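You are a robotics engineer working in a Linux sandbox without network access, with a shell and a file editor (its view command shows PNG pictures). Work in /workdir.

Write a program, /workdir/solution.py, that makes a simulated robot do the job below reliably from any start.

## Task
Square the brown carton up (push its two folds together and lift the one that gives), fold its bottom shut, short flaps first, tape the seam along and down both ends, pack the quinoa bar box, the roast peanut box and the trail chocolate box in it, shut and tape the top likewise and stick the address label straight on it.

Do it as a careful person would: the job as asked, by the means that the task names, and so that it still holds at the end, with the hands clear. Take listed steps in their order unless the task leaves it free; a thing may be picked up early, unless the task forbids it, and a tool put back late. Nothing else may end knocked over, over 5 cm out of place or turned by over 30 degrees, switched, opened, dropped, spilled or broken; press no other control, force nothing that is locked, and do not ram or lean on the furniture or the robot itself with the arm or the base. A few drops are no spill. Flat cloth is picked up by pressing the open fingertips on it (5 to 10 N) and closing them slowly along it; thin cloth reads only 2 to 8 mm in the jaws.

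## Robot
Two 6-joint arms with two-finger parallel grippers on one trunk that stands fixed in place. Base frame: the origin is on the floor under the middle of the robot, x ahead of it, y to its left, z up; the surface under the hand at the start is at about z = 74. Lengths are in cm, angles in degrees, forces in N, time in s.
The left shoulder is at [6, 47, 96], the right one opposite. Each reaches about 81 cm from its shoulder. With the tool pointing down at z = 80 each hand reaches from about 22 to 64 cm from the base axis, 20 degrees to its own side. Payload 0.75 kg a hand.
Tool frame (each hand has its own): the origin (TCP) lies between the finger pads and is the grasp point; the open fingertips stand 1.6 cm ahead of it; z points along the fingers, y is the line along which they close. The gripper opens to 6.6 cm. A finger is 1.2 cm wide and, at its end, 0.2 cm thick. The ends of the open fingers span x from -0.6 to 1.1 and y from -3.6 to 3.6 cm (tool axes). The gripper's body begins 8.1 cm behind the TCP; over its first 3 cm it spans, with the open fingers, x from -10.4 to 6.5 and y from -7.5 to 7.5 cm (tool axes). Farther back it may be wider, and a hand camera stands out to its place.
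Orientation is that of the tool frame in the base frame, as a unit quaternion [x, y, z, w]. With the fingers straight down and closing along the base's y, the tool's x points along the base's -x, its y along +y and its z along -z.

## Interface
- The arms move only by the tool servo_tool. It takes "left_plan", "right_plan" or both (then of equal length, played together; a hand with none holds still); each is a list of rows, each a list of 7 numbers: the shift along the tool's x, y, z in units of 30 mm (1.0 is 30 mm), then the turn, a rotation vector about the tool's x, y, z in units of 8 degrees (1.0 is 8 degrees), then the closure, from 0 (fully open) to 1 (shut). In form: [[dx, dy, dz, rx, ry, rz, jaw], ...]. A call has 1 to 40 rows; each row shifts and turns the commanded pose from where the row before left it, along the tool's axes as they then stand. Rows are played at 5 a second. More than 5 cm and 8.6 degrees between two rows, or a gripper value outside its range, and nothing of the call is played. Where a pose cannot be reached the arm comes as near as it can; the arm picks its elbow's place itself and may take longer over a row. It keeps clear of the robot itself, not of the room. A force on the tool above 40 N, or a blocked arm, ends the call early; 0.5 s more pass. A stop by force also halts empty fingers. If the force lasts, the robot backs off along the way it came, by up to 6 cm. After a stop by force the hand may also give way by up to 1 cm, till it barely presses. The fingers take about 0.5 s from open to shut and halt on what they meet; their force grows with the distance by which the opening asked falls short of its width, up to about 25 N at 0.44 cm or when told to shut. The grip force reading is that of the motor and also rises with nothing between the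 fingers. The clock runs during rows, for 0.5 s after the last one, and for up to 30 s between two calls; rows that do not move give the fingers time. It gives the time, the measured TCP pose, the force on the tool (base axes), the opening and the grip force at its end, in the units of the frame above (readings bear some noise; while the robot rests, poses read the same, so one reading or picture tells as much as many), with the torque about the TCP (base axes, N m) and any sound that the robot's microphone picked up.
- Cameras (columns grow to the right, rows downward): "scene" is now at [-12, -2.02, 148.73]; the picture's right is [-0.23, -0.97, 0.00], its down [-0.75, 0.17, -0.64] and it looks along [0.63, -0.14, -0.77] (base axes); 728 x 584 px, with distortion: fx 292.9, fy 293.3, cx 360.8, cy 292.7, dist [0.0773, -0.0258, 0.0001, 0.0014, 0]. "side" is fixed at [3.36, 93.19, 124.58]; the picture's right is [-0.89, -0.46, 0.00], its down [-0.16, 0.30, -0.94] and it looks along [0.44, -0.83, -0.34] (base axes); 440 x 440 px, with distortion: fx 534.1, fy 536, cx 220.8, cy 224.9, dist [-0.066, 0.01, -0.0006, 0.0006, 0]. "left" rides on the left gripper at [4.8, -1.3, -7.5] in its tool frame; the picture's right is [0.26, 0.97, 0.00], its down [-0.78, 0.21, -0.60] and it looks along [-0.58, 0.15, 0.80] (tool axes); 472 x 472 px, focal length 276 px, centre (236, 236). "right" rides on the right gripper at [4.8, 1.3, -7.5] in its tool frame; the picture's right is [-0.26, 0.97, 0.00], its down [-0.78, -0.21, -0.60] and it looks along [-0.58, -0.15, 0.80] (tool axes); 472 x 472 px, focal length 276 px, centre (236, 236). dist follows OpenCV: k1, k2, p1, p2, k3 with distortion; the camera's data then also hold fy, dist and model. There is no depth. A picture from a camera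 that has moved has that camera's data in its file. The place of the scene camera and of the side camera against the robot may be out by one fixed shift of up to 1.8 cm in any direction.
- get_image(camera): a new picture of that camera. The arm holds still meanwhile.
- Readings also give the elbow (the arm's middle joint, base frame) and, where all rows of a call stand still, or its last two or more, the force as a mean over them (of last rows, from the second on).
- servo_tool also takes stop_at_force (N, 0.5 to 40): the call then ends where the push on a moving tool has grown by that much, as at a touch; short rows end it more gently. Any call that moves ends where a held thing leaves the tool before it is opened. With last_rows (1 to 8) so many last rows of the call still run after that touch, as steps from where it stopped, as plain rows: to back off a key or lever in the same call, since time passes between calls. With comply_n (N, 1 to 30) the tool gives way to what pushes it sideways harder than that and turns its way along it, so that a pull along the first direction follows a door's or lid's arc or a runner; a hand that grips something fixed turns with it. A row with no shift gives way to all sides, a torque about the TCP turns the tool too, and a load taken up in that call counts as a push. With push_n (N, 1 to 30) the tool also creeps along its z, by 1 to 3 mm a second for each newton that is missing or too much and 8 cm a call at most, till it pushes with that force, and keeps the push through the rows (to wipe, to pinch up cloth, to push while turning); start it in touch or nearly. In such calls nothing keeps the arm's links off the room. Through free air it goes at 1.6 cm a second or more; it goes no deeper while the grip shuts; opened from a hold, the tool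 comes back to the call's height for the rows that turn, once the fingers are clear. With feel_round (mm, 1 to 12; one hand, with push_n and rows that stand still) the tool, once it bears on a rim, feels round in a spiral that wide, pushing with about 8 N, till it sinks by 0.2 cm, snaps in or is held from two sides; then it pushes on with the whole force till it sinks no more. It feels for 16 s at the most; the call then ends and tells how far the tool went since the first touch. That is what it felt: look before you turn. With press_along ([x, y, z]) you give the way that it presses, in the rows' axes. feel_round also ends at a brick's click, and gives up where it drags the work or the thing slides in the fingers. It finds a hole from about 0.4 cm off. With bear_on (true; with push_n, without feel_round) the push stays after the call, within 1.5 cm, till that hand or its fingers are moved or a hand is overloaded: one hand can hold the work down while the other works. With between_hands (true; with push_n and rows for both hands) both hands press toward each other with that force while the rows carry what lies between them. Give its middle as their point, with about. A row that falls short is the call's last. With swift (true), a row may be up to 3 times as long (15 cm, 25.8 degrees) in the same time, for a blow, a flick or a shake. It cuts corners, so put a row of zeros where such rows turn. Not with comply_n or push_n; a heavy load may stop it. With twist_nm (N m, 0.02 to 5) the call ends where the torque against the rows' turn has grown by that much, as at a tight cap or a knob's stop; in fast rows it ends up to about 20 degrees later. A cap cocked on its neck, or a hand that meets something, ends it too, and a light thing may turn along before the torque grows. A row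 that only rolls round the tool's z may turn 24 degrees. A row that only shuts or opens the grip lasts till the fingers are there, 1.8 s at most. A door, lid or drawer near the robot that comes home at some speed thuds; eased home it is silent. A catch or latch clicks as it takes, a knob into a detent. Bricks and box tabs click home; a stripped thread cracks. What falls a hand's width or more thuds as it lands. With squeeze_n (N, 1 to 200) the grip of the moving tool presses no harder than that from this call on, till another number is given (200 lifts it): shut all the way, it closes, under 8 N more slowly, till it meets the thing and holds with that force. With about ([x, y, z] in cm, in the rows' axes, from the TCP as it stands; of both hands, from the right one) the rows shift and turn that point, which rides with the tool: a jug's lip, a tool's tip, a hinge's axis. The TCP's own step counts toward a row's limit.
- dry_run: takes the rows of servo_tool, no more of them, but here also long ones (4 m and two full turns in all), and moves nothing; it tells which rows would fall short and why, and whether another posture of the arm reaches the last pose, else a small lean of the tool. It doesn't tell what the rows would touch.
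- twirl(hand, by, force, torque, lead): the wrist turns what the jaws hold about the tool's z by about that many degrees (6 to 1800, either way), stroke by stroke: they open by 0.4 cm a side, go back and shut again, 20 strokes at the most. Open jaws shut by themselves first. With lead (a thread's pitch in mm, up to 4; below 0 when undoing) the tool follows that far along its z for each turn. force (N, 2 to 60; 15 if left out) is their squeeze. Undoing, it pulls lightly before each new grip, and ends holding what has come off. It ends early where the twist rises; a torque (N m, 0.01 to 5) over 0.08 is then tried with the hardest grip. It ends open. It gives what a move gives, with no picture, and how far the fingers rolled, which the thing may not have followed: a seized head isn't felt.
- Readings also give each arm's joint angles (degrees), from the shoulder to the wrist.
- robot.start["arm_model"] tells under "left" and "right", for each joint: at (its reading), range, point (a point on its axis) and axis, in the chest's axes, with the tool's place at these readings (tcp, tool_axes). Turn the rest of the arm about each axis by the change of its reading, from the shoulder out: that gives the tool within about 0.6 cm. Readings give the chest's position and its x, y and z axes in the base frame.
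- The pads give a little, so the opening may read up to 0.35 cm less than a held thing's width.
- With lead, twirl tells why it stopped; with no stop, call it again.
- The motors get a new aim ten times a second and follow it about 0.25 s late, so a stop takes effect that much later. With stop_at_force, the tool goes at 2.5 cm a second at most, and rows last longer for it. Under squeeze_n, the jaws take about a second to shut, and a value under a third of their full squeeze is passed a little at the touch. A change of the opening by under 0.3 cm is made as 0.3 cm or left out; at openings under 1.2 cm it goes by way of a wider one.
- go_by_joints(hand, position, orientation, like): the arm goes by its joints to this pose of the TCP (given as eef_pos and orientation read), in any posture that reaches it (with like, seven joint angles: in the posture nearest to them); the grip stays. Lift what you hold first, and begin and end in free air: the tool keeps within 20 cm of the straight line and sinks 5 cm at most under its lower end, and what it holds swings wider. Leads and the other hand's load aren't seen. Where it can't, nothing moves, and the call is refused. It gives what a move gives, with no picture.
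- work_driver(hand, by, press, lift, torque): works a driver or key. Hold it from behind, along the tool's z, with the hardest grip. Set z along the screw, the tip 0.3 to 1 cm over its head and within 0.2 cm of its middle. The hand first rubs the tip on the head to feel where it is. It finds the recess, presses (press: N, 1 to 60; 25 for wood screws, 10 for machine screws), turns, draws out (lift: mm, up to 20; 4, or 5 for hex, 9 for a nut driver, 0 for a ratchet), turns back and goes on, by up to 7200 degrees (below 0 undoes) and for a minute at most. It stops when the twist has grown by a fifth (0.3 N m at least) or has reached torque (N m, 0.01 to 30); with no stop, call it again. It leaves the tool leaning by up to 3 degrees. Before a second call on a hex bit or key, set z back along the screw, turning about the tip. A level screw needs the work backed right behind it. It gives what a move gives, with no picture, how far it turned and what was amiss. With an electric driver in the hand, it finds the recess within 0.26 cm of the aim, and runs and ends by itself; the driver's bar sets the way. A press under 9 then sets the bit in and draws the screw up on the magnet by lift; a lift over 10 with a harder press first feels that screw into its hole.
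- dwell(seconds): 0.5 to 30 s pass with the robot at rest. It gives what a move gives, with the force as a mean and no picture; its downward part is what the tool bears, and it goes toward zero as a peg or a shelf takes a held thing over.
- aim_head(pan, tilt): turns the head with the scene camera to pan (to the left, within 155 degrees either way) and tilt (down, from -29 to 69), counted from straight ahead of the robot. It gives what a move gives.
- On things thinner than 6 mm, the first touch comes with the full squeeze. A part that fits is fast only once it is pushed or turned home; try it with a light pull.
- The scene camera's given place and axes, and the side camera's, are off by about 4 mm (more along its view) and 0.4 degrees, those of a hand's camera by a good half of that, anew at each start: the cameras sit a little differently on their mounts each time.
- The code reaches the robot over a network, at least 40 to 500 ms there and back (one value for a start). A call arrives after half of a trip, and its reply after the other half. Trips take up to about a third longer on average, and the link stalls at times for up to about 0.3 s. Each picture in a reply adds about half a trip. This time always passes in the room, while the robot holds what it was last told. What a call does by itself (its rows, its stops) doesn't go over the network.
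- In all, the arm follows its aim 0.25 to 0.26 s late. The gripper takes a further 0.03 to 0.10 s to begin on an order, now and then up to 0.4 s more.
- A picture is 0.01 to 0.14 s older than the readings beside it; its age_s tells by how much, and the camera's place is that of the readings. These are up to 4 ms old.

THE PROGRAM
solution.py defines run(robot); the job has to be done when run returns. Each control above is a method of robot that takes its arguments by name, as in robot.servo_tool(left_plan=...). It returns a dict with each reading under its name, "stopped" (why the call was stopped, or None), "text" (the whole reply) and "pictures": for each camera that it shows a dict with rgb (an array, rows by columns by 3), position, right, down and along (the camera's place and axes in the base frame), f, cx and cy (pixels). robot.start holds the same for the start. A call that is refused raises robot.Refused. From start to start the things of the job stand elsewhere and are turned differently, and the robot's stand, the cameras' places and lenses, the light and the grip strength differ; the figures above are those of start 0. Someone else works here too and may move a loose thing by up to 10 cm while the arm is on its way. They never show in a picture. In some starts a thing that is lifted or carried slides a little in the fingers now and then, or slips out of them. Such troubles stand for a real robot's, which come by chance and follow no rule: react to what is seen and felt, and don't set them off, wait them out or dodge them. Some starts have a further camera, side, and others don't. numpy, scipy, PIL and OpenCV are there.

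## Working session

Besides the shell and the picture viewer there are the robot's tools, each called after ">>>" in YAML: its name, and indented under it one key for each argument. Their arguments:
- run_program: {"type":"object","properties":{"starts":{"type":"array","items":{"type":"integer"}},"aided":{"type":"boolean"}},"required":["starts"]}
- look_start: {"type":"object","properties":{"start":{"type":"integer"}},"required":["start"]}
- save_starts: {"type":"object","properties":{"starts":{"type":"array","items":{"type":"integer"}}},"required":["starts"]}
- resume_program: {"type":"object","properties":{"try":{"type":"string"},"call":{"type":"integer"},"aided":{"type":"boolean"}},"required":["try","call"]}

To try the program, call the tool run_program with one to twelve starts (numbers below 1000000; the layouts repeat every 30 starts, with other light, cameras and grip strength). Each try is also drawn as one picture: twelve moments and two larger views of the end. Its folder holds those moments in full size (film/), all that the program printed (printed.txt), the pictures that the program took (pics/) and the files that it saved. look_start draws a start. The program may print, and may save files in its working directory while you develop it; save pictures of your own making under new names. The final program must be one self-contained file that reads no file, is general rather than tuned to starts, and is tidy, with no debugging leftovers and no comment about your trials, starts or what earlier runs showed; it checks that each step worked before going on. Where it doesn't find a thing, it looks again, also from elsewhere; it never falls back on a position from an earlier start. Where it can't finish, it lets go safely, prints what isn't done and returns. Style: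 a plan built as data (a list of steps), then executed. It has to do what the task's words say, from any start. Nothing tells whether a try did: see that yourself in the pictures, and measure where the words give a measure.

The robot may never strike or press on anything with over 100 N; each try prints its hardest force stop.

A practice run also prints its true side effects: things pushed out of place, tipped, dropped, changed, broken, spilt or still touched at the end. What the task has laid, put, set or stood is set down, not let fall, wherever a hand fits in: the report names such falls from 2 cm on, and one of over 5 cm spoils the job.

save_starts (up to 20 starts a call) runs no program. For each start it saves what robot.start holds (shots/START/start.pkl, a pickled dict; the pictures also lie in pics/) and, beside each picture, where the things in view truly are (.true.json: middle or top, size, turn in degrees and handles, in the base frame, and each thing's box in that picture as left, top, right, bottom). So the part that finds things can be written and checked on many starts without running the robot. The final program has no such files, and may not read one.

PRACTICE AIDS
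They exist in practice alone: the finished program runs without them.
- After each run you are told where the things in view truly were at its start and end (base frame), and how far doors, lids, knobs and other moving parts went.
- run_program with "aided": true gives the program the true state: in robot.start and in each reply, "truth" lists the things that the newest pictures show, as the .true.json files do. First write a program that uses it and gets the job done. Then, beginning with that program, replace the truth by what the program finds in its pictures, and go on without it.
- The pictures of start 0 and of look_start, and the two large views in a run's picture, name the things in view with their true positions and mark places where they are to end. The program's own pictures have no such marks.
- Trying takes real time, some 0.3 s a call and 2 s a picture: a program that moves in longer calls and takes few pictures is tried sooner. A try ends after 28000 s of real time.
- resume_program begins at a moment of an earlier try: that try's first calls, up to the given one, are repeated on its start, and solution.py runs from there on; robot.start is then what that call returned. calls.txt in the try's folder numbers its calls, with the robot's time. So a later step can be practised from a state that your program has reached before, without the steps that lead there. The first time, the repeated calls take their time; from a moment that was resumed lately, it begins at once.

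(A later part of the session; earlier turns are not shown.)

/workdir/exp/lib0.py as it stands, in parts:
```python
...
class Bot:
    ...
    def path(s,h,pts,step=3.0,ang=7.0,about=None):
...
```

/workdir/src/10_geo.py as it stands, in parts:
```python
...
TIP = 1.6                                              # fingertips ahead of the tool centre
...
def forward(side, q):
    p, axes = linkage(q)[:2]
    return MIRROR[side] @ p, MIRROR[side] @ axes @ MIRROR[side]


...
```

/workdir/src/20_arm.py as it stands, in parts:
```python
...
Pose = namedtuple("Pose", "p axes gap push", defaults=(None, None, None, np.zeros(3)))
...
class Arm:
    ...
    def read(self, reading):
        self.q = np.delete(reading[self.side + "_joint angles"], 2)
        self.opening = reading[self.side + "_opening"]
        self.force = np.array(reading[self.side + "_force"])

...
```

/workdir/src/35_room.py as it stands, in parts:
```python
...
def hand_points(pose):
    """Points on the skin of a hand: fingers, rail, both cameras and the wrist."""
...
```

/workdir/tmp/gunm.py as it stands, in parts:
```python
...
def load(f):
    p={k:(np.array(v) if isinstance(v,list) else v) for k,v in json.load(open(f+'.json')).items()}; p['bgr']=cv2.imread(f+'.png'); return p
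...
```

```bash
cd /workdir && cat src/10_geo.py src/35_room.py src/37_poses.py src/80_plan.py
```

```text
"""Make up, pack, tape and label a carton with two arms.

Lengths are in cm and angles in degrees, in the base frame.  The job is the list of steps in plan().
"""
from collections import namedtuple
from contextlib import suppress
from functools import partial
from itertools import product

import cv2
import numpy as np
from scipy.optimize import least_squares, minimize
from scipy.spatial.transform import Rotation

X, Y, Z = np.eye(3)
TABLE = 74.0


class Trouble(Exception):
    """A step did not work."""


# ---------------------------------------------------------------- geometry

def vec(*values):
    return np.array(values, float)


def unit(v):
    return v / np.linalg.norm(v, axis=-1, keepdims=True)


def sin(angle):
    return np.sin(np.radians(angle))


def cos(angle):
    return np.cos(np.radians(angle))


def wrap(angle, period=360):
    return (angle + period / 2) % period - period / 2


def turn(axis, angle=1.0):
    """Rotation about a unit axis by an angle, or by a rotation vector."""
    return cv2.Rodrigues(np.radians(np.asarray(axis, float) * angle))[0]


def turn_of(matrix):
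    return np.degrees(Rotation.from_matrix(matrix).as_rotvec())


def heading(yaw, down=0.0):
    return vec(cos(yaw) * cos(down), sin(yaw) * cos(down), -sin(down))


def yaw_of(v):
    return float(np.degrees(np.arctan2(v[1], v[0])))


def frame(z, x=None, y=None):
    """Tool axes from the direction of the fingers and a hint for one other axis."""
    z = unit(z)
    y = unit(np.cross(z, x) if y is None else y - z * (y @ z))
    return np.column_stack([np.cross(y, z), y, z])


def at_height(p, z):
    return vec(p[0], p[1], z)


# ---------------------------------------------------------------- arm model

SHOULDER = vec(6, -47, 96)
UPPER, UPPER_BEND, FORE, HAND = np.hypot(5.955, 30), np.degrees(np.arctan2(5.955, 30)), 30.0, 19.97
LOWEST, HIGHEST = vec(-170, -100, 24, -165, 8, -168), vec(170, 67, 172, 165, 121, 168)
FLANGE = np.array([[0, 0, 1.0], [0, 1, 0], [-1, 0, 0]])
MIRROR = {"left": np.diag([1.0, -1, 1]), "right": np.eye(3)}
FRICTION = vec(0.09, 0.73, 0.49, 0.22, 0.23, 0.2)      # degrees by which each joint trails its aim
SAG = vec(0, 0.023, 0.0143, 0.059, 0.03, 0)            # degrees per cm of the hand's lever
GIVE = vec(7.2, 2.2, 2.6, 5, 2, 30) / 1000             # degrees per N cm
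STRAIN = vec(3, 1.5, 1.5, 0, 0, 0)                     # most degrees of wind-up against a lag
OPEN = 6.6
TIP = 1.6                                              # fingertips ahead of the tool centre


def linkage(q):
    """Tool pose, joint axes and joint places of the right arm."""
    waist = turn(Z, q[0])
    elbow = SHOULDER + waist @ turn(Y, q[1] + UPPER_BEND) @ Z * UPPER
    fore = waist @ turn(Y, q[1] + q[2] - 90)
    wrist = elbow + fore @ X * FORE
    rolled = fore @ turn(X, q[3])
    bent = rolled @ turn(Y, q[4])
    axes = bent @ turn(X, q[5]) @ FLANGE
    return (wrist + axes[:, 2] * HAND, axes, np.array([Z, waist @ Y, waist @ Y, fore @ X, rolled @ Y, bent @ X]),
            np.array([SHOULDER, SHOULDER, elbow, wrist, wrist, wrist]))


def forward(side, q):
    p, axes = linkage(q)[:2]
    return MIRROR[side] @ p, MIRROR[side] @ axes @ MIRROR[side]


def inverse(side, p, axes):
    """Joint angles for a tool pose, with the elbow up and the wrist bent down."""
    p, axes = MIRROR[side] @ p, MIRROR[side] @ axes @ MIRROR[side]
    wrist = p - axes[:, 2] * HAND - SHOULDER
    span = min(np.linalg.norm(wrist), UPPER + FORE - 1e-6)
    lean = np.arctan2(np.hypot(wrist[0], wrist[1]), wrist[2])
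    lean -= np.arccos((UPPER ** 2 + span ** 2 - FORE ** 2) / (2 * UPPER * span))
    bend = np.pi - np.arccos((UPPER ** 2 + FORE ** 2 - span ** 2) / (2 * UPPER * FORE))
    q = vec(yaw_of(wrist), np.degrees(lean) - UPPER_BEND, np.degrees(bend) + UPPER_BEND)
    w = (turn(Z, q[0]) @ turn(Y, q[1] + q[2] - 90)).T @ axes @ FLANGE.T
    return np.r_[q, np.degrees([np.arctan2(w[1, 0], -w[2, 0]), np.arccos(np.clip(w[0, 0], -1, 1)),
                                np.arctan2(w[0, 1], w[0, 2])])]


def margin(side, p, axes):
    """Degrees left to the nearest joint limit; negative where the pose is out of reach."""
    q = inverse(side, p, axes)
    return float(min((q - LOWEST).min(), (HIGHEST - q).min()))


def sag(q):
    """How far the joints yield to the weight of the hand."""
    p, axes, spindles, places = linkage(q)
    return SAG * (np.cross(p - 12 * axes[:, 2] - places, -Z) * spindles).sum(1)


# ---------------------------------------------------------------- things and clearance

SQUARE = np.array([[-1, -1], [1, -1], [1, 1], [-1, 1]])


class Block(namedtuple("Block", "middle yaw size")):
    """An upright cuboid."""

    @property
    def axes(self):
        return turn(Z, self.yaw)

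    def corners(self):
        signs = np.array([[x, y, z] for z in (-1, 1) for x, y in SQUARE])
        return self.middle + signs * self.size / 2 @ self.axes.T

    def panels(self):
        return self.corners()[[[4, 5, 6, 7], [0, 1, 5, 4], [1, 2, 6, 5], [2, 3, 7, 6], [3, 0, 4, 7]], :]

    def distance(self, points):
        out = abs((points - self.middle) @ self.axes) - self.size / 2
        return np.linalg.norm(out.clip(0), axis=-1) + out.max(-1).clip(None, 0)


TABLETOP = Block(vec(60, 0, TABLE - 5), 0, vec(200, 300, 10))
TRUNK = Block(vec(8.3, 0, 78.5), 0, vec(20, 120, 10))


def hand_points(pose):
    """Points on the skin of a hand: fingers, rail, both cameras and the wrist."""
    points = [(0.2 + x * (0.6 + 0.2 * d), y * (pose.gap / 2 + 0.3 + 0.2 * d), TIP - d)
              for d in np.arange(0, 9.8, 0.8) for x in (-1, 0, 1) for y in (-1, 1)]
    for xs, ys, zs in (((-2, 2), np.linspace(-7.5, 7.5, 9), (-8.1, -11.1)), ((3.5, 6.5), (-3, 0, 3), (-7.2, -10)),
                       ((-6.5, -8.5, -10.4), (-2.2, 0, 2.2), (-8.1, -13)), ((-3, 3), (-3, 3), (-14, -17, -20, -23))):
        points += [(x, y, z) for x in xs for y in ys for z in zs]
    return pose.p + np.array(points) @ pose.axes.T


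def clearance(poses, blocks):
    points = np.vstack([hand_points(pose) for pose in poses])
    return min(block.distance(points).min() for block in blocks)


def reach(side, poses):
    return min(margin(side, *pose[:2]) for pose in poses)


def shifted(pose, by, gap=None):
    return Pose(pose.p + by, pose.axes, pose.gap if gap is None else gap)


def backed(pose, by, gap=None):
    return shifted(pose, -by * pose.axes[:, 2], gap)


def disc(centre, radius):
    return np.array([centre + radius * heading(angle) for angle in range(0, 360, 15)])


RED, GREEN, BLUE = (358, 17, 0.22), (105, 42, 0.15), (218, 22, 0.35)
BOXES = {"roast peanut box": (vec(7.5, 5.2, 4.0), RED), "quinoa bar box": (vec(9.0, 4.8, 3.8), GREEN),
         "trail chocolate box": (vec(10.0, 4.5, 3.0), BLUE)}
LABEL, FEEDER = vec(11.4, 7.6, 0), vec(11.8, 12, 7.5)

# The tape gun in its own axes: from the handle toward the roller, across, and along the roller.
GUN, GUN_GRIP, ROLLER, ROLLER_RADIUS = vec(30.7, 12.5, 5.8), vec(-4.3, -1.8, -1), vec(14.15, -5.05, 0), 1.2
HANDLE = Block(vec(-8.9, -1.75, 0), 0, vec(12.9, 2.2, 3)).corners()
HUB = disc(vec(3.45, 0.87, 2.5), 3.6)
ROLL = np.r_[disc(vec(3.45, 0.87, 2.4), 5.5), disc(vec(3.45, 0.87, -2.4), 5.5)]
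BAND = np.array([(u, v, w) for u, v in ((10.3, -0.6), (13.2, -6), (14.2, -6.3), (15.3, -5.3)) for w in (-2.4, 2.4)])


def feeder_of(label):
    return Block(label.middle + label.axes @ vec(2.8, 0, -FEEDER[2] / 2), label.yaw, FEEDER)


LONG, WIDE, DEEP, FLAP, CARD = 22.0, 15.0, 10.0, 7.5, 0.35


class Carton(namedtuple("Carton", "middle axes wall flaps", defaults=(90, np.zeros(8)))):
    """The carton: its axes run along the seam, across the seam and toward the bottom.

    wall is the angle between its walls, 90 when square.  flaps are the angles by which the flaps are folded in:
    two long and two short ones at the bottom, then the same at the top.
    """

    @property
    def lying(self):
        return abs(self.axes[2, 1]) > 0.7

    @property
    def upper(self):
        """Which of the flaps are uppermost."""
        return np.repeat([self.axes[2, 2] > 0.7, self.axes[2, 2] < -0.7], 4)

    @property
    def seam(self):
        """The middle of the upper rim and the direction of the seam."""
        return self.middle + Z * DEEP / 2, wrap(yaw_of(self.axes[:, 0]) - 130, 180) + 130

    def block(self):
        yaw = yaw_of(self.axes[:, int(abs(self.axes[2, 0]) > 0.7)])
        corners = self.panels().reshape(-1, 3) @ turn(Z, yaw)
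        return Block(turn(Z, yaw) @ (corners.min(0) + corners.max(0)) / 2, yaw, np.ptp(corners, axis=0))

    def holds(self, pose):
        return Pose(self.middle + self.axes @ pose.p, self.axes @ pose.axes, pose.gap, self.axes @ pose.push)

    def panels(self):
        """The corners of the outer faces of its walls and flaps."""
        long, short = X * LONG / 2, heading(self.wall) * WIDE / 2
        halves, middles = np.array([long, -long, short, -short] * 2), np.array([-short, short, long, -long] * 2)
        out, up = unit(np.cross(halves, Z)), np.repeat([Z, -Z], 4, 0)
        angles = np.reshape(self.flaps, (8, 1))
        along, normals = up * cos(angles) - out * sin(angles), out * cos(angles) + up * sin(angles)
        centres = np.r_[middles[:4] + out[:4] * CARD, middles + up * DEEP / 2 + along * FLAP / 2 + normals * CARD]
        spans = np.stack([np.r_[halves[:4] + 0.2 * unit(halves[:4]), halves - 0.1 * unit(halves)],
                          np.r_[up[:4] * DEEP / 2, along * FLAP / 2]], 1)
        return self.middle + (centres[:, None] + SQUARE @ spans) @ self.axes.T

    def resting(self, place, lift=0.0):
        """The carton moved onto the table at a place."""
        lowest = self._replace(middle=np.zeros(3)).panels()[..., 2].min()
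        return self._replace(middle=at_height(place, TABLE + lift - lowest))

    def way_to(self, place, axes):
        """Stations from here to another place and turn, clear of the table."""
        spin = turn_of(axes @ self.axes.T)
        way = [self._replace(axes=turn(spin, t) @ self.axes).resting(self.middle + (place - self.middle) * t, 1.5)
               for t in np.linspace(0, 1, 9)]
        return [self, *way, way[-1].resting(place)]


# ---------------------------------------------------------------- hand poses on the upright carton

def flap_press(side, rim, yaw, short, astride=False):
    """How a hand folds the flap on its side: gives its pose as a function of the flap's angle.

    Astride, the upper fingertip folds, and the lower one ends on the wall, where it can brace the carton.
    """
    out = heading(yaw if short else yaw - 90) * (1 if side == "left" else -1)
    half, moment, levers = (LONG / 2, 22, [6, 4.2, 3.6]) if short else (WIDE / 2, 30, [6, 4.6, 4.6])
    pitches = [15, 32, 45, 68] if short else [22, 53, 51, 51] if astride else [22, 31, 38, 38]

    def press(skew, flip, angle, share=1.0, off=0.0, radius=None, brace=0.0):
        up, normal = Z * cos(angle) - out * sin(angle), out * cos(angle) + Z * sin(angle)
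        pitch, lever = np.interp(angle, [0, 50, 90, 145], pitches), np.interp(angle, [30, 100, 135], levers)
        axes, lower = frame(heading(yaw_of(-out) + skew, pitch), x=-Z), heading(yaw_of(-out), pitch + 90)
        if astride:
            axes = turn(lower, -skew) @ frame(heading(yaw_of(-out), pitch), y=flip * lower)
        tip = rim + out * half + up * (radius or lever) + normal * (CARD + off + 0.6 * abs(axes[:, 0] @ normal))
        push = (normal + Z * (0 if radius else 0.3 * max(cos(angle), 0))) * share * moment / lever + out * brace * moment / levers[0]
        return tip_pose(tip + astride * lower * OPEN / 2, axes, OPEN if short or astride else 0.0, -push)

    def room(style):
        stages = [(0, 0, 3), (0, 0, 0, 3), (25,), (50, 0, 2.5), (50,), (90,)] + [(145,)] * short
        return min(reach(side, [press(*style, *stage) for stage in stages]), 7) - abs(style[0]) / 15

    return partial(press, *max(product((0,) if short else range(0, 50, 5), (1, -1)), key=room))


def flap_pinch(side, rim, yaw, angle, flip, along=0.0, skew=0.0):
    """A hand pinching the edge of the long flap on one side."""
    out = heading(yaw - 90 if side == "left" else yaw + 90)
    up = Z * cos(angle) - out * sin(angle)
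    return Pose(rim + out * (WIDE + CARD) / 2 + heading(yaw) * along + up * (FLAP - 2.2),
                frame(-up, x=flip * heading(yaw)) @ turn(Y, skew), 0.0)


def straddle(rim, yaw, up=0.0, force=0.0):
    """The left hand with a fingertip on each long flap."""
    return tip_pose(rim + heading(yaw) * 4 + Z * (0.75 + up), frame(heading(yaw + 180, 55), x=-Z), OPEN, -Z * force)


def steady(rim, yaw, up=0.0, force=0.0):
    """The left hand on the left flap, out of the tape gun's way."""
    poses = [tip_pose(rim + heading(yaw - 90) * 5.8 + heading(yaw) + Z * (0.8 + up), frame(heading(yaw + 90 + skew, 45), x=-Z), 0.0, -Z * force)
             for skew in (45, 35, 25, 15, 0)]
    return poses[max([0] + [k for k, pose in enumerate(poses) if reach("left", [shifted(pose, Z * (4 - up))]) > 6])]


def label_grip(label, skew, up=0.0, gap=0.0):
    """The left hand pinching a label's near edge, lifted along the arc of peeling."""
    tip = label.middle + label.axes @ vec(1.2 - LABEL[0] / 2 + min(up, 6.5) ** 2 / 21, 1.5 * sin(skew), 0.3 + up)
    return tip_pose(tip, label.axes @ turn(Y, 17 + min(up, 4) * 2.5) @ frame(heading(-skew), y=-Z), gap)


# ---------------------------------------------------------------- the plan

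def closing(end):
    """The steps that shut and tape the carton's upper end."""
    to_fold, to_tape = (Job.swing, "folding", 91, 2.5), (Job.swing, "taping", 136)
    return [
        (f"fold the {end}'s right short flap", [(Job.splay, 2), to_fold, (Job.fold_short, "right", 3.0)]),
        (f"fold the {end}'s left short flap", [(Job.splay, 2), to_fold, (Job.fold_short, "left", -0.8)]),
        (f"press the {end}'s short flaps down", [to_fold, (Job.set_short,)]),
        (f"turn the carton for taping the {end}", [(*to_tape, 2.0)]),
        (f"fold the {end}'s long flaps", [(Job.fold_long,)]),
        (f"tape the {end}", [(*to_tape, 3.5), (Job.tape,), (Job.check_tape,)]),
    ]


def plan():
    """The steps: what each achieves, and its actions.  An action checks its result, and a step that fails is begun again."""
    quinoa, peanut, chocolate = "quinoa bar box", "roast peanut box", "trail chocolate box"
    return [
        ("line up the cameras with the arms", [(Job.calibrate,)]),
        ("find the things", [(Job.take_stock,)]),
        *[(f"move the {name} out of the way", [(Job.set_aside, name, place)]) for place, name in enumerate((peanut, quinoa, chocolate))],
        ("square the carton up", [(Job.draw_flat,), (Job.open_flat,), (Job.square_up,)]),
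        ("stand it bottom up", [(Job.stand_up,)]),
        ("splay the bottom's long flaps", [(Job.splay,)]),
        *closing("bottom"),
        ("turn the carton over", [(Job.turn_over,)]),
        ("spread the top flaps", [(Job.bend, (0, -20, -10), (0, -72, -41))]),
        *[(f"pack the {name}", [(Job.pack, name, along, floor)])
          for name, along, floor in ((quinoa, 2.75, 0.7), (peanut, -2.85, 0.7), (chocolate, 0, 4.5))],
        ("raise the top flaps", [(Job.bend, (-10, -10, -10), (-41, 10, -10))]),
        *closing("top"),
        ("stick the address label on", [(Job.stick_label,)]),
    ]


def carry_out(job, actions):
    """Try a step up to four times; gives None once it has worked, else the last trouble."""
    troubles, last = (Trouble, job.robot.Refused), None
    for job.attempt in range(4):
        try:
            for action, *arguments in actions:
                action(job, *arguments)
            return None
        except troubles as trouble:
            last = trouble
        for _ in range(3):
            with suppress(*troubles):
                job.retreat()
                break
    return last


def run(robot):
    job, steps = Job(robot), plan()
    for number, (_, actions) in enumerate(steps):
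        trouble = carry_out(job, actions)
        if trouble is not None:
            print(f"Stopped because {trouble}.  Not done: {'; '.join(what for what, _ in steps[number:])}.")
            return
    print("The carton is packed, taped and labelled.")
```

```bash
cd /workdir && cat src/30_cal.py src/60_tape.py; cat src/dev_pre.py src/dev_post.py; cat exp/diag.py exp/part.py; cat tmp/mk.py; ls runs/080_start6 | head -30
```

```text
# ---------------------------------------------------------------- cameras

class View:
    """A picture with its camera's pose."""

    def __init__(self, picture, arm=None):
        self.rgb, self.arm, self.q = picture["rgb"], arm, None if arm is None else arm.q
        self.matrix = np.array([[picture["f"], 0, picture["cx"] - 0.5],
                                [0, picture.get("fy", picture["f"]), picture["cy"] - 0.5], [0, 0, 1]])
        self.dist = np.array(picture.get("dist", [0] * 5), float)
        axes = np.column_stack([picture[k] for k in ("right", "down", "along")])
        self.given = np.array(picture["position"], float), Rotation.from_matrix(axes).as_matrix()
        self.origin, self.axes = self.given

    def correct(self, mount, zero=None):
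        """Set the true pose from the errors of the camera's mount and of the joints that carry it."""
        origin, axes = self.given
        origin, axes = origin + axes @ mount[:3], axes @ turn(mount[3:])
        if self.arm is not None:
            (p0, axes0), (p1, axes1) = forward(self.arm.side, self.q), forward(self.arm.side, self.q + zero)
            origin, axes = p1 + axes1 @ axes0.T @ (origin - p0), axes1 @ axes0.T @ axes
        self.origin, self.axes = origin, axes
        return self

    def project(self, points):
        local = (np.asarray(points, float) - self.origin) @ self.axes
        x, y = np.moveaxis(local[..., :2] / np.maximum(local[..., 2:], 0.3), -1, 0).clip(-2.0, 2.0)
        k1, k2, p1, p2, _ = self.dist
        r = np.minimum(x * x + y * y, 2.6)
        gain = 1 + k1 * r + k2 * r * r
        bent = np.stack([x * gain + 2 * p1 * x * y + p2 * (r + 2 * x * x),
                         y * gain + 2 * p2 * x * y + p1 * (r + 2 * y * y)], -1)
        return bent * np.diag(self.matrix)[:2] + self.matrix[:2, 2]

    def holds(self, points):
        pixels = self.project(points)
        return (pixels > 2).all(-1) & (pixels < np.subtract(self.rgb.shape[1::-1], 3)).all(-1)

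    def sights(self, pixels):
        """Unit rays through pixels, in the camera's axes."""
        flat = cv2.undistortPoints(np.asarray(pixels, float).reshape(-1, 1, 2), self.matrix, self.dist)[:, 0]
        return unit(np.c_[flat, np.ones(len(flat))])

    def on_plane(self, pixels, z):
        rays = self.sights(pixels) @ self.axes.T
        return self.origin + rays * (z - self.origin[2]) / rays[:, 2:]


def match_views(views):
    """Pairs of rays from two views that see the same spot: view numbers and rays in camera axes."""
    sift, matcher, found, pairs = cv2.SIFT_create(2000, contrastThreshold=0.015), cv2.BFMatcher(), [], []
    for view in views:
        spots, looks = sift.detectAndCompute(cv2.cvtColor(view.rgb, cv2.COLOR_RGB2GRAY), None)
        found.append((view.sights([np.subtract(spot.pt, 0.25) for spot in spots]), looks))
    for i, j in zip(*np.triu_indices(len(views), 1)):
        best = matcher.knnMatch(found[i][1], found[j][1], k=2)
        good = np.array([(m.queryIdx, m.trainIdx) for m, n in best if m.distance < 0.75 * n.distance], int)
        if len(good) < 12:
            continue
        a, b = found[i][0][good[:, 0]], found[j][0][good[:, 1]]
        plane = unit(np.cross(views[j].origin - views[i].origin, a @ views[i].axes.T))
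        keep = (abs((plane * (b @ views[j].axes.T)).sum(1)) < 0.16) & (np.linalg.norm(a - b, axis=1) > 0.02)
        a, b = a[keep], b[keep]
        if len(a) < 12:
            continue
        keep = cv2.findEssentialMat(a[:, :2] / a[:, 2:], b[:, :2] / b[:, 2:], np.eye(3), cv2.RANSAC, 0.999, 0.004)[1]
        if keep is not None and keep.sum() >= 10:
            keep = np.flatnonzero(keep)
            keep = keep[::len(keep) // 100 + 1]
            pairs.append(np.c_[np.tile([i, j], (len(keep), 1)), a[keep], b[keep]])
    if not pairs:
        raise Trouble("the cameras see nothing in common")
    pairs = np.vstack(pairs)
    return pairs[:, 0].astype(int), pairs[:, 1].astype(int), pairs[:, 2:5], pairs[:, 5:]


def solve_errors(views):
    """Joint zeros and camera mounts that make all views agree: rows for left, right and the scene camera."""
    first, second, a, b = match_views(views)
    joints, mount = [0.6, 0.6, 0.6, 2.0, 2.0, 2.0], [0.2, 0.2, 0.35, 0.2, 0.2, 0.2]
    spread = np.array([mount + joints, mount + joints, [1.2, 1.2, 1.2, 0.4, 0.4, 0.4] + [1e-6] * 6])

    def misses(x):
        errors = x.reshape(3, 12) * spread
        for view in views:
            row = errors[2 if view.arm is None else int(view.arm.side == "right")]
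            view.correct(row[:6], row[6:])
        origins, axes = np.array([v.origin for v in views]), np.array([v.axes for v in views])
        base = unit(origins[second] - origins[first])
        u, v = np.einsum("kij,kj->ki", axes[first], a), np.einsum("kij,kj->ki", axes[second], b)
        nu, nv = np.cross(base, u), np.cross(base, v)
        return 280 * (nu * v).sum(1) / np.sqrt((nu * nu).sum(1) + (nv * nv).sum(1) + 1e-4)

    x = np.zeros(36)
    for scale in (20, 6, 2, 0.8, 0.5):
        weight = 0.6 / (1 + (misses(x) / scale) ** 2)
        x = least_squares(lambda y: np.r_[misses(y) * weight, y], x, max_nfev=4).x
    return x.reshape(3, 12) * spread, int((abs(misses(x)) < 0.7).sum()), len(a)



class TapeRun:
    """One run of the tape gun: up the far wall, along the seam and down the near wall."""

    def __init__(self, job):
        self.job, self.body, self.arm = job, job.body, job.right
        self.trim = 0.0     # sideways correction that has proved to lay tape

    def roll(self, along, up, lean, facing=0, force=0.0):
        """The hand's pose with the roller on a spot of the seam's line and the gun leaning toward its way."""
        rim, yaw = self.job.carton.seam
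        way, side = heading(yaw), heading(yaw + 90)
        normal, ahead = Z * cos(facing) + way * sin(facing), -Z * cos(lean) - way * sin(lean)
        axes = np.column_stack([ahead, np.cross(side, ahead), side]) @ self.job.gun_hold.T
        roller = rim + way * along + side * self.trim + Z * (CARD + up) + normal * ROLLER_RADIUS
        return Pose(roller - axes @ self.arm.lever, axes, 0.0, -normal * force)

    def go(self, *spots, step=0.5):
        self.body.go(self.arm, *[self.roll(*spot) for spot in spots], step=step, swing=4, free=False)

    def steer(self, *spots):
        self.body.insist({self.arm: [self.roll(*spot) for spot in spots]}, normal=Z, step=0.5, swing=4)

    def gauge(self, least=5.5, bare=False):
        """See how the gun sits in the hand and where the carton stands; tells whether the gun showed clearly.

        Unless the gun is bare, the tape that trails from the roller hides all but its sideways shift.
        """
        job, arm, hand, view = self.job, self.arm, self.arm.pose, self.job.look()
        axes = hand.axes @ job.gun_hold
        middle, axes, clarity = fit_held_gun(view, hand.p + hand.axes @ arm.lever - axes @ ROLLER, axes)
        if clarity > least:
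            shift = (middle + axes @ ROLLER - hand.p - hand.axes @ arm.lever) @ axes * vec(bare, bare, 1)
            job.gun_hold = hand.axes.T @ axes if bare else job.gun_hold @ turn(Y, -np.degrees(shift[2] / (ROLLER - GUN_GRIP)[0]))
            arm.lever = arm.lever + job.gun_hold @ shift
        job.glance(view)
        return clarity > 3

    def tries(self, rips=1):
        """Counts the tries of a stroke, the later ones a little to either side, till the tape has been heard to unroll."""
        trim, self.body.sounds = self.trim, ""
        for again, self.trim in enumerate([trim] + sorted((0, -0.9, 0.9), key=lambda other: abs(other - trim))):
            yield again
            if self.body.sounds.count("rip") >= rips:
                return
        self.trim = trim

    def on_wall(self, out, lean, start, stop, least):
        """Roll over an end wall with no more force than it takes, since that force pries the grip open."""
        def spot(up, force=0.0):
            return END * out, up, lean, 90 * out, force

        self.go(spot(start))
        for force in range(least, 14, 2):
            self.go(spot(start, force))
            if "rip" in self.body.sounds:
                break
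        self.go(spot(start, force + 1), spot(stop, force + 1), spot(stop), step=0.3)

    @staticmethod
    def on_top(along, up=0.0, force=0.0):
        return along, up, np.interp(along, [-10, -3, 4, 9, 11], [0, 8, 20, 36, 42]), 0, force

    def touch_down(self, along):
        self.steer(*[self.on_top(along, 0.8)] * 2)
        self.gauge()
        self.steer(*[self.on_top(along, 0.8)] * 2)
        self.go(self.on_top(along), self.on_top(along, 0, 12))
        self.press_on(along)

    def press_on(self, along):
        """Roll on along the top; how deep the hand sinks there tells where the roller truly is."""
        self.steer(self.on_top(along, 0, 12))
        if along < 9:
            self.arm.lever = self.arm.lever + self.arm.pose.axes[2] * np.clip(self.arm.lag[2] - 0.5, -0.3, 0.5)

    def along_top(self, *stations):
        for start, stop in zip(stations, stations[1:]):
            for again in self.tries():
                if again:
                    self.go(self.on_top(stop), self.on_top(stop, 0.8))
                    self.touch_down(max(start - 1, -10.2))
                self.press_on(stop + 0.5 * (again > 0 and stop < 9))

    def far_half(self):
        lean = next((lean for lean in (-25, -12) if reach("right", [self.roll(-END - 2.5, up, lean, -90) for up in (3, -5)]) > 4), 0)
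        above = (-END - 2.5, 3, lean, -90)
        self.body.go(self.arm, *self.arm.through(inverse("right", *self.roll(*above)[:2])))
        for again in self.tries(2):
            self.go(above, step=1.0)
            if not self.gauge(bare="rip" not in self.body.sounds):
                raise Trouble("the tape gun has shifted in the hand")
            self.go(above, (-END - 2, -4.2, lean, -90), step=1.5)
            self.on_wall(-1, lean, -4.2, -0.5, 9 if again else 7)
        self.go((-END - 0.5, 1.8, lean / 2, -90))
        self.touch_down(-10.2)
        self.along_top(-10.2, -7.6, -5.2, -2.8)

    def near_half(self):
        self.gauge()
        self.along_top(-2.8, -0.3, 2.3, 4.9, 7.5, 10.1)
        self.trim += 0.5        # the tape's pull draws the soft waist aside
        self.go((END - 0.5, 0, 44, 0, 4), (END + 1.2, 0, 50))
        self.steer(*[(END + 0.8, 0, 56, 90)] * 2)
        for again in self.tries(2):
            self.go((END + 0.5, -1.9, 62, 90))
            self.body.relax()
            if again:
                self.gauge(1.5)
            self.on_wall(1, 62, -1.9, -5.7, 9 if again else 7)
        self.cut()
        self.go((END + 3, -4, 36, 90), (END + 3, 6, 25, 90), (0, 8, 10), step=1.5)

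    def cut(self):
        """Tip the gun till its blade meets the wall and the tape is heard to part."""
        self.body.sounds = ""
        for force in (5, 8, 11):
            self.go((END, -4.4, 50, 90), (END + 0.4, -4, 34, 90, force), (END + 0.4, -4, 36, 90))
            if "snap" in self.body.sounds:
                break

# ---------------------------------------------------------------- DEV
import sys, pickle, base64, traceback, zlib
np.set_printoptions(precision=1, suppress=True, linewidth=170)
class Proxy:
    def __init__(s, r, n=0):
        s.r, s.n, s.start, s.Refused, s.T, s.log, s.views, s.snaps, s.fresh, s.step = r, n, r.start, r.Refused, {}, [], [], {}, {}, ''
        s.note(r.start)
    def note(s, r):
        s.fresh = {t['name'].replace('brown carton ', ''): t for t in r.get('truth', [])}; s.T.update(s.fresh)
    def __getattr__(s, k):
        def f(**kw):
            s.n += 1; r = getattr(s.r, k)(**kw); s.note(r)
            if k != 'get_image':
                s.log.append(dict(n=s.n, k=k, aim={a.side: a.aim for a in s.arms}, goal={a.side: tuple(a.goal) for a in s.arms}, r={a: b for a, b in r.items() if a not in ('pictures', 'truth')}))
                x = [l for l in r.get('text', '').split('\n') if l and not l.startswith(('left', 'right', 'chest', 'head', 'time', 'stop', 'truth'))]
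                x = [l for l in x if not l.startswith('heard')]
                if x: print('   #%d' % s.n, ' '.join(x)[:200])
            return r
        return f
    def save(s): pickle.dump(dict(log=s.log, views=s.views, snaps=s.snaps), open('log.pkl', 'wb'))

_look = Job.look
def look(s, arm=None, tag=''):
    v = _look(s, arm); r = s.robot; name = '%03d%s%s.png' % (r.n, 's' if arm is None else arm.side[0], tag)
    cv2.imwrite(name, v.rgb[:, :, ::-1])
    r.views.append(dict(name=name, step=r.step, origin=v.origin, axes=v.axes, matrix=v.matrix, dist=v.dist, truth=r.fresh, side=arm and arm.side, lever=s.right.lever,
                        q={a.side: a.q + a.zero for a in s.body.arms}, gap={a.side: a.opening for a in s.body.arms}, world=plain(s.__dict__)))
    return v
Job.look = look
def plain(d):
    f = lambda v: (type(v).__name__, *map(f, v)) if hasattr(v, '_fields') else {k: f(x) for k, x in v.items()} if isinstance(v, dict) else [f(x) for x in v] if isinstance(v, list) else v.copy() if isinstance(v, np.ndarray) else v
    return {k: f(v) for k, v in d.items() if k not in ('robot', 'body', 'left', 'right', 'put_back')}
def unplain(d):
    f = lambda v: globals()[v[0]](*map(f, v[1:])) if isinstance(v, tuple) and v and isinstance(v[0], str) and v[0][0].isupper() else {k: f(x) for k, x in v.items()} if isinstance(v, dict) else [f(x) for x in v] if isinstance(v, list) else v
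    return {k: f(v) for k, v in d.items()}
def snap(s, name):
    r = s.robot; r.snaps[name] = dict(n=r.n, job=plain(s.__dict__), arms=[plain(a.__dict__) for a in s.body.arms], T=dict(r.T), reading=r.log[-1]['r'] if r.log else SNAP and SNAP['reading'])
NOTES = open('notes.txt', 'w')
def say(*a): print('#%d' % JOB.robot.n, *a, file=NOTES, flush=True)
def arms(s): return ' '.join('%s lag%s F%s' % (a.side[0].upper(), a.lag, a.force.round()) for a in s.body.arms)
def truth(s):
    F = s.robot.fresh; c = F.get('brown carton')
    return '' if not c else ' '.join(map(str, ['T', c['centre'], c['yaw'], c['tilt'], *['%s%s=%.0f' % (k[0], k.split()[1][0], v['now']) for k, v in F.items() if 'now' in v and abs(v['now']) > 2.5 and k != 'back wall']]))
def hook(cls, name, after=None, before=None):
    old = globals()[name] if cls is None else getattr(cls, name)
    def new(*a, **k):
        if before: before(*a, **k)
        r = old(*a, **k)
        if after: after(r, *a)
        return r
    new.__name__ = name
    globals().__setitem__(name, new) if cls is None else setattr(cls, name, new)
def roller(job):
    rim, yaw = job.carton.seam; a = job.right; P = a.pose; o = 'roller %s' % ((P.p + P.axes @ a.lever - rim - Z * CARD) @ turn(Z, yaw)); g = job.robot.fresh.get('red tape gun')
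    if g:
        m = vec(*g['centre']); d = m - g['handles'][0]; w = unit(np.cross(d, -P.axes[:, 1])); u = turn(w, -10.55) @ unit(d)
        o += ' true %s' % ((m + 14.15 * u - 5.05 * np.cross(w, u) - rim - Z * CARD) @ turn(Z, yaw))
    return o
HEARD = [0]
def rolled(_, run, *spots):
    if PICS > 1: JOB.look(None, 'roll')
    S = [e['r'].get('heard') for e in JOB.robot.log]; say('  ', tuple(round(float(x), 1) for x in spots[-1]), run.trim or '', roller(JOB), run.arm.force.round(), run.arm.opening, ' '.join(x for x in S[HEARD[0]:] if x)); HEARD[0] = len(S)
PICS = 0
hook(None, 'fit_carton', lambda r, *a: say('carton', r[0].middle, 'yaw %.0f wall %.0f q %.2f' % (r[0].block().yaw, r[0].wall, r[1]), r[0].flaps[r[0].upper].round(), truth(JOB)))
hook(None, 'fit_held_gun', lambda r, v, m, A: say('   gauge', (r[0] + r[1] @ ROLLER - m - A @ ROLLER) @ A, 'q %.0f' % r[2]))
hook(None, 'taped', lambda r, *a: say('taped', r.astype(int)))
hook(None, 'solve_errors', lambda r, *a: say('cal', r[1:]))
hook(TapeRun, 'go', rolled); hook(TapeRun, 'steer', rolled)
hook(Body, 'wait', None, lambda *a: (PICS and JOB.look(None, 'hold'), say('  hold', arms(JOB), truth(JOB))))
_init = Trouble.__init__
def tinit(s, m): _init(s, m); say('TROUBLE', m, [(f.name, f.line[:60]) for f in traceback.extract_stack()[-5:-2]], arms(JOB)); print('#%d' % JOB.robot.n, JOB.robot.step, 'TROUBLE', m[:150]); 'FAKE' in globals() or JOB.look(None, 'trouble')
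Trouble.__init__ = tinit
def steps(job, first=0, last=99):
    for k, (what, actions) in list(enumerate(plan()))[first:last + 1]:
        snap(job, str(k)); job.robot.step = '%d %s' % (k, actions[-1][0].__name__); say('--', k, what)
        t = carry_out(job, actions)
        if t is not None: print('GAVE UP', what, t); return False
    return True
def run(robot):
    global JOB
    if SNAP: robot.start = {**SNAP['reading'], **robot.start}
    r = Proxy(robot, SNAP['n'] if SNAP else 0); JOB = job = Job(r); r.arms = job.body.arms
    if SNAP:
        job.__dict__.update(unplain(SNAP['job'])); r.T = {**SNAP['T'], **r.T}
        for a, d in zip(job.body.arms, SNAP['arms']): a.__dict__.update(unplain(d))
    try:
        dev(job)
    except Exception:
        tb = traceback.extract_tb(sys.exc_info()[2]); print('>> #%d' % r.n, repr(sys.exc_info()[1]), [(f.name, f.lineno) for f in tb[3:]], tb[-1].line[:150])
    snap(job, 'end'); r.save(); print('end at call', r.n, r.step)
PICS = 1
def dev(job):
    steps(job, int(FROM) if SNAP else 0)
PICS = 2
def dev(job):
    a, b = FROM.split('-'); steps(job, int(a), int(b))
# mk.py exp [run snapshot]: development build -> solution.py, then the kinematic check
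import sys,pickle,glob,base64,zlib,subprocess
src=''.join(open(f).read() for f in sorted(glob.glob('src/[0-8]*.py')))+open('src/dev_pre.py').read()
if len(sys.argv)>3:
    S=pickle.load(open(f'runs/{sys.argv[2]}/log.pkl','rb'))['snaps'][sys.argv[3]]; print('resume',sys.argv[2],'call',S['n'])
    src+=f'SNAP=pickle.loads(zlib.decompress(base64.b64decode({base64.b64encode(zlib.compress(pickle.dumps(S)))!r})))\n'
    src+=f'FROM={sys.argv[-1]!r}\n'
else: src+='SNAP=None\n'
open('solution.py','w').write(src+open('src/dev_post.py').read()+open(f'exp/{sys.argv[1]}.py').read())
003s.png
005l.png
006r.png
008l.png
009r.png
011l.png
012r.png
014l.png
015r.png
017l.png
018r.png
020l.png
021r.png
023l.png
024r.png
026l.png
027r.png
029s.png
030s.png
031s.png
032s.png
033s.png
034s.png
035s.png
036s.png
038l.png
043strouble.png
049s.png
051l.png
056s.png
```

```bash
cd /workdir && cat > tmp/f80.py <<'E'
import pickle,sys,numpy as np
sys.path.insert(0,'tmp')
np.set_printoptions(precision=1,suppress=True,linewidth=170)
import glob
exec(''.join(open(f).read() for f in sorted(glob.glob('src/[0-8]*.py'))))
L=pickle.load(open('runs/080_start6/log.pkl','rb'))
zero=L['snaps']['5']['arms'][0]['zero']
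print(zero, L['snaps']['5']['arms'][0]['mount'])
for e in L['log']:
    if 105<=e['n']<=128:
        r=e['r']; q=np.delete(r['left_joint angles'],2)
        p,A=forward('left',q+zero); P=Pose(p,A,0.0)
        hp=hand_points(P)
        print(e['n'],e['k'],'tip',p+A[:,2]*TIP,'goal',e['goal']['left'][0]+e['goal']['left'][1][:,2]*TIP,'F',r['left_force'],'T',r['left_torque'],'low',hp[hp[:,2].argsort()[:1]], 'elbow', r['left_elbow'], r['stopped'])
for e in L['log']:
    if e['n']==117: print(e['r']['text']); r=e['r']; q=np.delete(r['left_joint angles'],2); p,A=forward('left',q+zero); print(A); hp=hand_points(Pose(p,A,0.0)); print(hp[78:][hp[78:,2].argsort()[:12]])
print({k:(v.get('centre'),v.get('size'),v.get('yaw')) for k,v in L['snaps']['5']['T'].items() if 'centre' in v})
E
python3 tmp/f80.py; tail -30 runs/080_start6/notes.txt | cut -c1-250
```

```text
[ 2.2  0.1 -0.2 -3.8 -3.9 -8.1] [-0.1 -0.1  0.2  0.1 -0.1  0. ]
106 servo_tool tip [ 29.9  43.9 102.7] goal [ 30.   44.  102.4] F [3.8, 0.1, 0.7] T [-0.02, -0.11, 0.03] low [[ 29.1  44.2 102.7]] elbow [-0.2, 47.48, 126.0] None
107 servo_tool tip [ 29.9  43.9 102.7] goal [ 30.   44.  102.4] F [3.4, -0.2, 1.3] T [-0.01, -0.11, 0.01] low [[ 29.1  44.2 102.7]] elbow [-0.2, 47.48, 126.0] None
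108 servo_tool tip [ 29.9  43.9 102.7] goal [ 30.   44.  102.4] F [3.7, -0.3, 0.7] T [-0.05, -0.1, 0.02] low [[ 29.1  44.2 102.7]] elbow [-0.2, 47.48, 126.0] None
109 servo_tool tip [ 29.9  43.9 102.7] goal [ 30.   44.  102.4] F [3.6, 0.2, 0.8] T [-0.04, -0.16, 0.01] low [[ 29.1  44.2 102.7]] elbow [-0.2, 47.48, 126.0] None
110 servo_tool tip [ 29.9  43.9 102.7] goal [ 30.   44.  102.4] F [2.1, 0.1, 0.5] T [-0.03, -0.16, 0.01] low [[ 29.1  44.2 102.7]] elbow [-0.2, 47.48, 126.0] None
111 servo_tool tip [ 29.9  43.9 102.7] goal [ 30.   44.  102.4] F [3.7, 0.4, 1.2] T [-0.04, -0.1, -0.03] low [[ 29.1  44.2 102.7]] elbow [-0.2, 47.48, 126.0] None
112 servo_tool tip [ 29.9  43.9 102.7] goal [ 30.   44.  102.4] F [3.4, -0.6, 1.4] T [-0.03, -0.12, 0.0] low [[ 29.1  44.2 102.7]] elbow [-0.2, 47.48, 126.0] None
113 servo_tool tip [ 29.9  43.9 102.7] goal [ 30.   44.  102.4] F [2.9, -0.1, 0.6] T [-0.03, -0.08, 0.01] low [[ 29.1  44.2 102.7]] elbow [-0.2, 47.48, 126.0] None
116 servo_tool tip [35.9 -3.3 76.1] goal [36.2 -3.2 76.2] F [-3.0, 2.4, 3.0] T [-0.03, 0.04, -0.12] low [[36.3 -3.1 75.9]] elbow [23.5, 28.4, 112.81] None
117 servo_tool tip [36.6 -4.  74.5] goal [36.1 -5.4 74.2] F [0.3, -1.0, -0.1] T [0.05, -0.12, 0.04] low [[37.  -3.8 74.3]] elbow [24.11, 27.81, 111.4] stopped in row 11 (left hand): the force on the tool passed its limit at 40 N (the readings are from after the stop); the commanded pose is now the measured one
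119 servo_tool tip [36.6 -4.  74.5] goal [36.6 -4.  74.5] F [-0.2, -1.1, -0.2] T [0.08, -0.09, 0.07] low [[37.  -3.8 74.3]] elbow [24.11, 27.81, 111.4] None
120 servo_tool tip [36.1 -1.  76.1] goal [36.7 -1.8 77.6] F [3.0, -3.2, -3.2] T [0.05, -0.03, 0.12] low [[36.5 -0.8 75.9]] elbow [23.69, 29.51, 113.68] None
121 servo_tool tip [ 30.   44.  102.9] goal [ 30.   44.  102.4] F [-0.1, -0.3, -2.4] T [-0.04, -0.09, 0.03] low [[ 29.2  44.3 102.9]] elbow [-0.0, 47.5, 126.01] None
122 servo_tool tip [ 30.   44.  102.9] goal [ 30.   44.  102.4] F [0.6, 0.2, -2.2] T [-0.08, -0.1, 0.03] low [[ 29.2  44.3 102.9]] elbow [-0.0, 47.5, 126.01] None
123 servo_tool tip [ 30.   44.  102.9] goal [ 30.   44.  102.4] F [0.8, -0.3, -2.6] T [-0.05, -0.15, 0.03] low [[ 29.2  44.3 102.9]] elbow [-0.0, 47.5, 126.01] None
126 servo_tool tip [36.4 -3.3 75.9] goal [36.2 -3.1 76.2] F [-2.0, 2.9, 1.7] T [-0.02, 0.1, -0.11] low [[36.9 -3.1 75.7]] elbow [23.8, 28.4, 112.62] None
127 servo_tool tip [36.8 -4.2 74.5] goal [36.1 -5.3 74.2] F [1.5, -2.0, -0.7] T [0.07, -0.12, 0.05] low [[36.  -4.  74.3]] elbow [24.23, 27.71, 111.2] stopped in row 11 (left hand): the force on the tool passed its limit at 42 N (the readings are from after the stop); the commanded pose is now the measured one
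time_s: 300.6
left_eef_pos: [37.45, -2.26, 76.48]
left_orientation: [-0.086, 0.908, -0.404, -0.063]
left_force: [0.3, -1.0, -0.1]
left_torque: [0.05, -0.12, 0.04]
left_opening: 0.0
left_finger_force: 0.2
left_joint angles: [46.7, 48.6, 0.0, 87.5, 80.3, 33.6, -9.5]
left_elbow: [24.11, 27.81, 111.4]
right_eef_pos: [34.51, -44.61, 75.29]
right_orientation: [-0.651, 0.665, 0.257, 0.263]
right_force: [-0.8, 1.0, 1.9]
right_torque: [-0.08, -0.12, -0.07]
right_opening: 6.59
right_finger_force: 0.1
right_joint angles: [-21.8, 31.8, 0.0, 129.7, 54.4, 51.9, -157.9]
right_elbow: [25.41, -54.69, 118.29]
left joints allow a turn about the tool's z of: [160.0, -180.0]
right joints allow a turn about the tool's z of: [330.0, -10.0]
chest position: [-0.0, -0.0, 96.0]
chest axes: [[1.0, 0.0, 0.0], [0.0, 1.0, 0.0], [0.0, 0.0, 1.0]]
head pan, tilt: [-12.1, 47.0]
stops so far: 1, the hardest at 40 N
stopped in row 11 (left hand): the force on the tool passed its limit at 40 N (the readings are from after the stop); the commanded pose is now the measured one
[[-1.   0.  -0. ]
 [ 0.   0.7 -0.7]
 [ 0.  -0.7 -0.7]]
[[39.   8.2 76.1]
 [35.   8.3 76.1]
 [38.9  6.8 77.4]
 [35.   6.9 77.4]
 [39.1 10.3 78.2]
 [35.1 10.4 78.2]
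 [33.4  4.5 78.6]
 [30.4  4.6 78.6]
 [38.9  5.5 78.7]
 [34.9  5.6 78.7]
 [39.   9.  79.5]
 [35.   9.1 79.5]]
{'quinoa bar box': ([41.8, 17.6, 75.9], [9.0, 4.8, 3.8], -89.0), 'roast peanut box': ([31.9, 17.8, 76.0], [7.5, 5.2, 4.0], -89.0), 'trail chocolate box': ([51.0, 19.6, 75.5], [10.0, 4.5, 3.0], -89.0), 'address label': ([59.4, -0.7, 81.5], [7.6, 11.4, 0.0], -120.0), 'back bottom flap': ([31.7, -37.5, 75.1], None, None), 'right bottom flap': ([31.5, -41.1, 74.4], None, None), 'back wall': ([40.5, -39.1, 75.1], None, None), 'front bottom flap': ([34.4, -22.8, 74.2], None, None), 'left bottom flap': ([35.4, -19.4, 74.8], None, None), 'left wall': ([43.8, -20.9, 74.8], None, None), 'back top flap': ([49.2, -40.7, 75.1], None, None), 'front top flap': ([51.9, -26.0, 74.2], None, None), 'left top flap': ([52.2, -22.4, 74.8], None, None), 'label feeder': ([61.7, -2.0, 77.7], [12.0, 11.8, 7.5], -120.0), 'red tape gun': ([53.6, -67.4, 76.9], [30.7, 12.5, 5.8], 11.0), 'brown carton': ([43.2, -24.4, 74.2], [22.0, 10.1, 0.4], -100.0), 'woven napkin': ([72.8, 17.3, 76.8], None, None)}
#0 -- 0 line up the cameras with the arms
#27 cal (2663, 3363)
#28 -- 1 find the things
#31 carton [ 41.8 -32.7  74.5] yaw -102 wall 1 q 0.50 [] 
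#35 -- 2 move the roast peanut box out of the way
#42 TROUBLE the move was stopped: stopped in row 4 (left hand): the held thing left the tool; the commanded pose is now the measured one [('set_aside', 'self.set_down(Pose(middle + spin @ (grip.p - box.middle), sp'), ('set_down', 'self.body.go(arm, *
#67 -- 3 move the quinoa bar box out of the way
#85 -- 4 move the trail chocolate box out of the way
#104 -- 5 square the carton up
#105 carton [ 41.9 -32.7  74.5] yaw -102 wall 1 q 0.49 [] T [43.2, -24.4, 74.2] -100.0 0
#114 carton [ 35.4 -24.   74.5] yaw -92 wall 1 q 0.50 [] T [35.6, -15.8, 74.2] -91.0 0
#115 carton [ 35.4 -24.   74.5] yaw -92 wall 1 q 0.50 [] T [35.6, -15.8, 74.2] -91.0 0
#117 TROUBLE the move was stopped: stopped in row 11 (left hand): the force on the tool passed its limit at 40 N (the readings are from after the stop); the commanded pose is now the measured one [('carry_out', 'action(job, *arguments)'), ('open_flat
#124 carton [ 35.4 -24.   74.5] yaw -92 wall 1 q 0.50 [] T [35.6, -15.8, 74.2] -91.0 0
#125 carton [ 35.4 -23.9  74.5] yaw -92 wall 1 q 0.48 [] T [35.6, -15.8, 74.2] -91.0 0
#127 TROUBLE the move was stopped: stopped in row 11 (left hand): the force on the tool passed its limit at 42 N (the readings are from after the stop); the commanded pose is now the measured one [('carry_out', 'action(job, *arguments)'), ('open_flat
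#134 carton [ 35.4 -24.   74.5] yaw -92 wall 1 q 0.50 [] T [35.6, -15.8, 74.2] -91.0 0
#135 carton [ 35.4 -24.1  74.5] yaw -92 wall 1 q 0.50 [] T [35.6, -15.8, 74.2] -91.0 0
#137 TROUBLE the move was stopped: stopped in row 11 (left hand): the force on the tool passed its limit at 40 N (the readings are from after the stop); the commanded pose is now the measured one [('carry_out', 'action(job, *arguments)'), ('open_flat
#144 carton [ 35.4 -24.   74.5] yaw -92 wall 1 q 0.50 [] T [35.6, -15.8, 74.2] -91.0 0
#145 carton [ 35.4 -24.   74.5] yaw -92 wall 1 q 0.50 [] T [35.6, -15.8, 74.2] -91.0 0
#147 TROUBLE the move was stopped: stopped in row 10 (left hand): the force on the tool passed its limit at 40 N (the readings are from after the stop); the commanded pose is now the measured one [('carry_out', 'action(job, *arguments)'), ('open_flat
```

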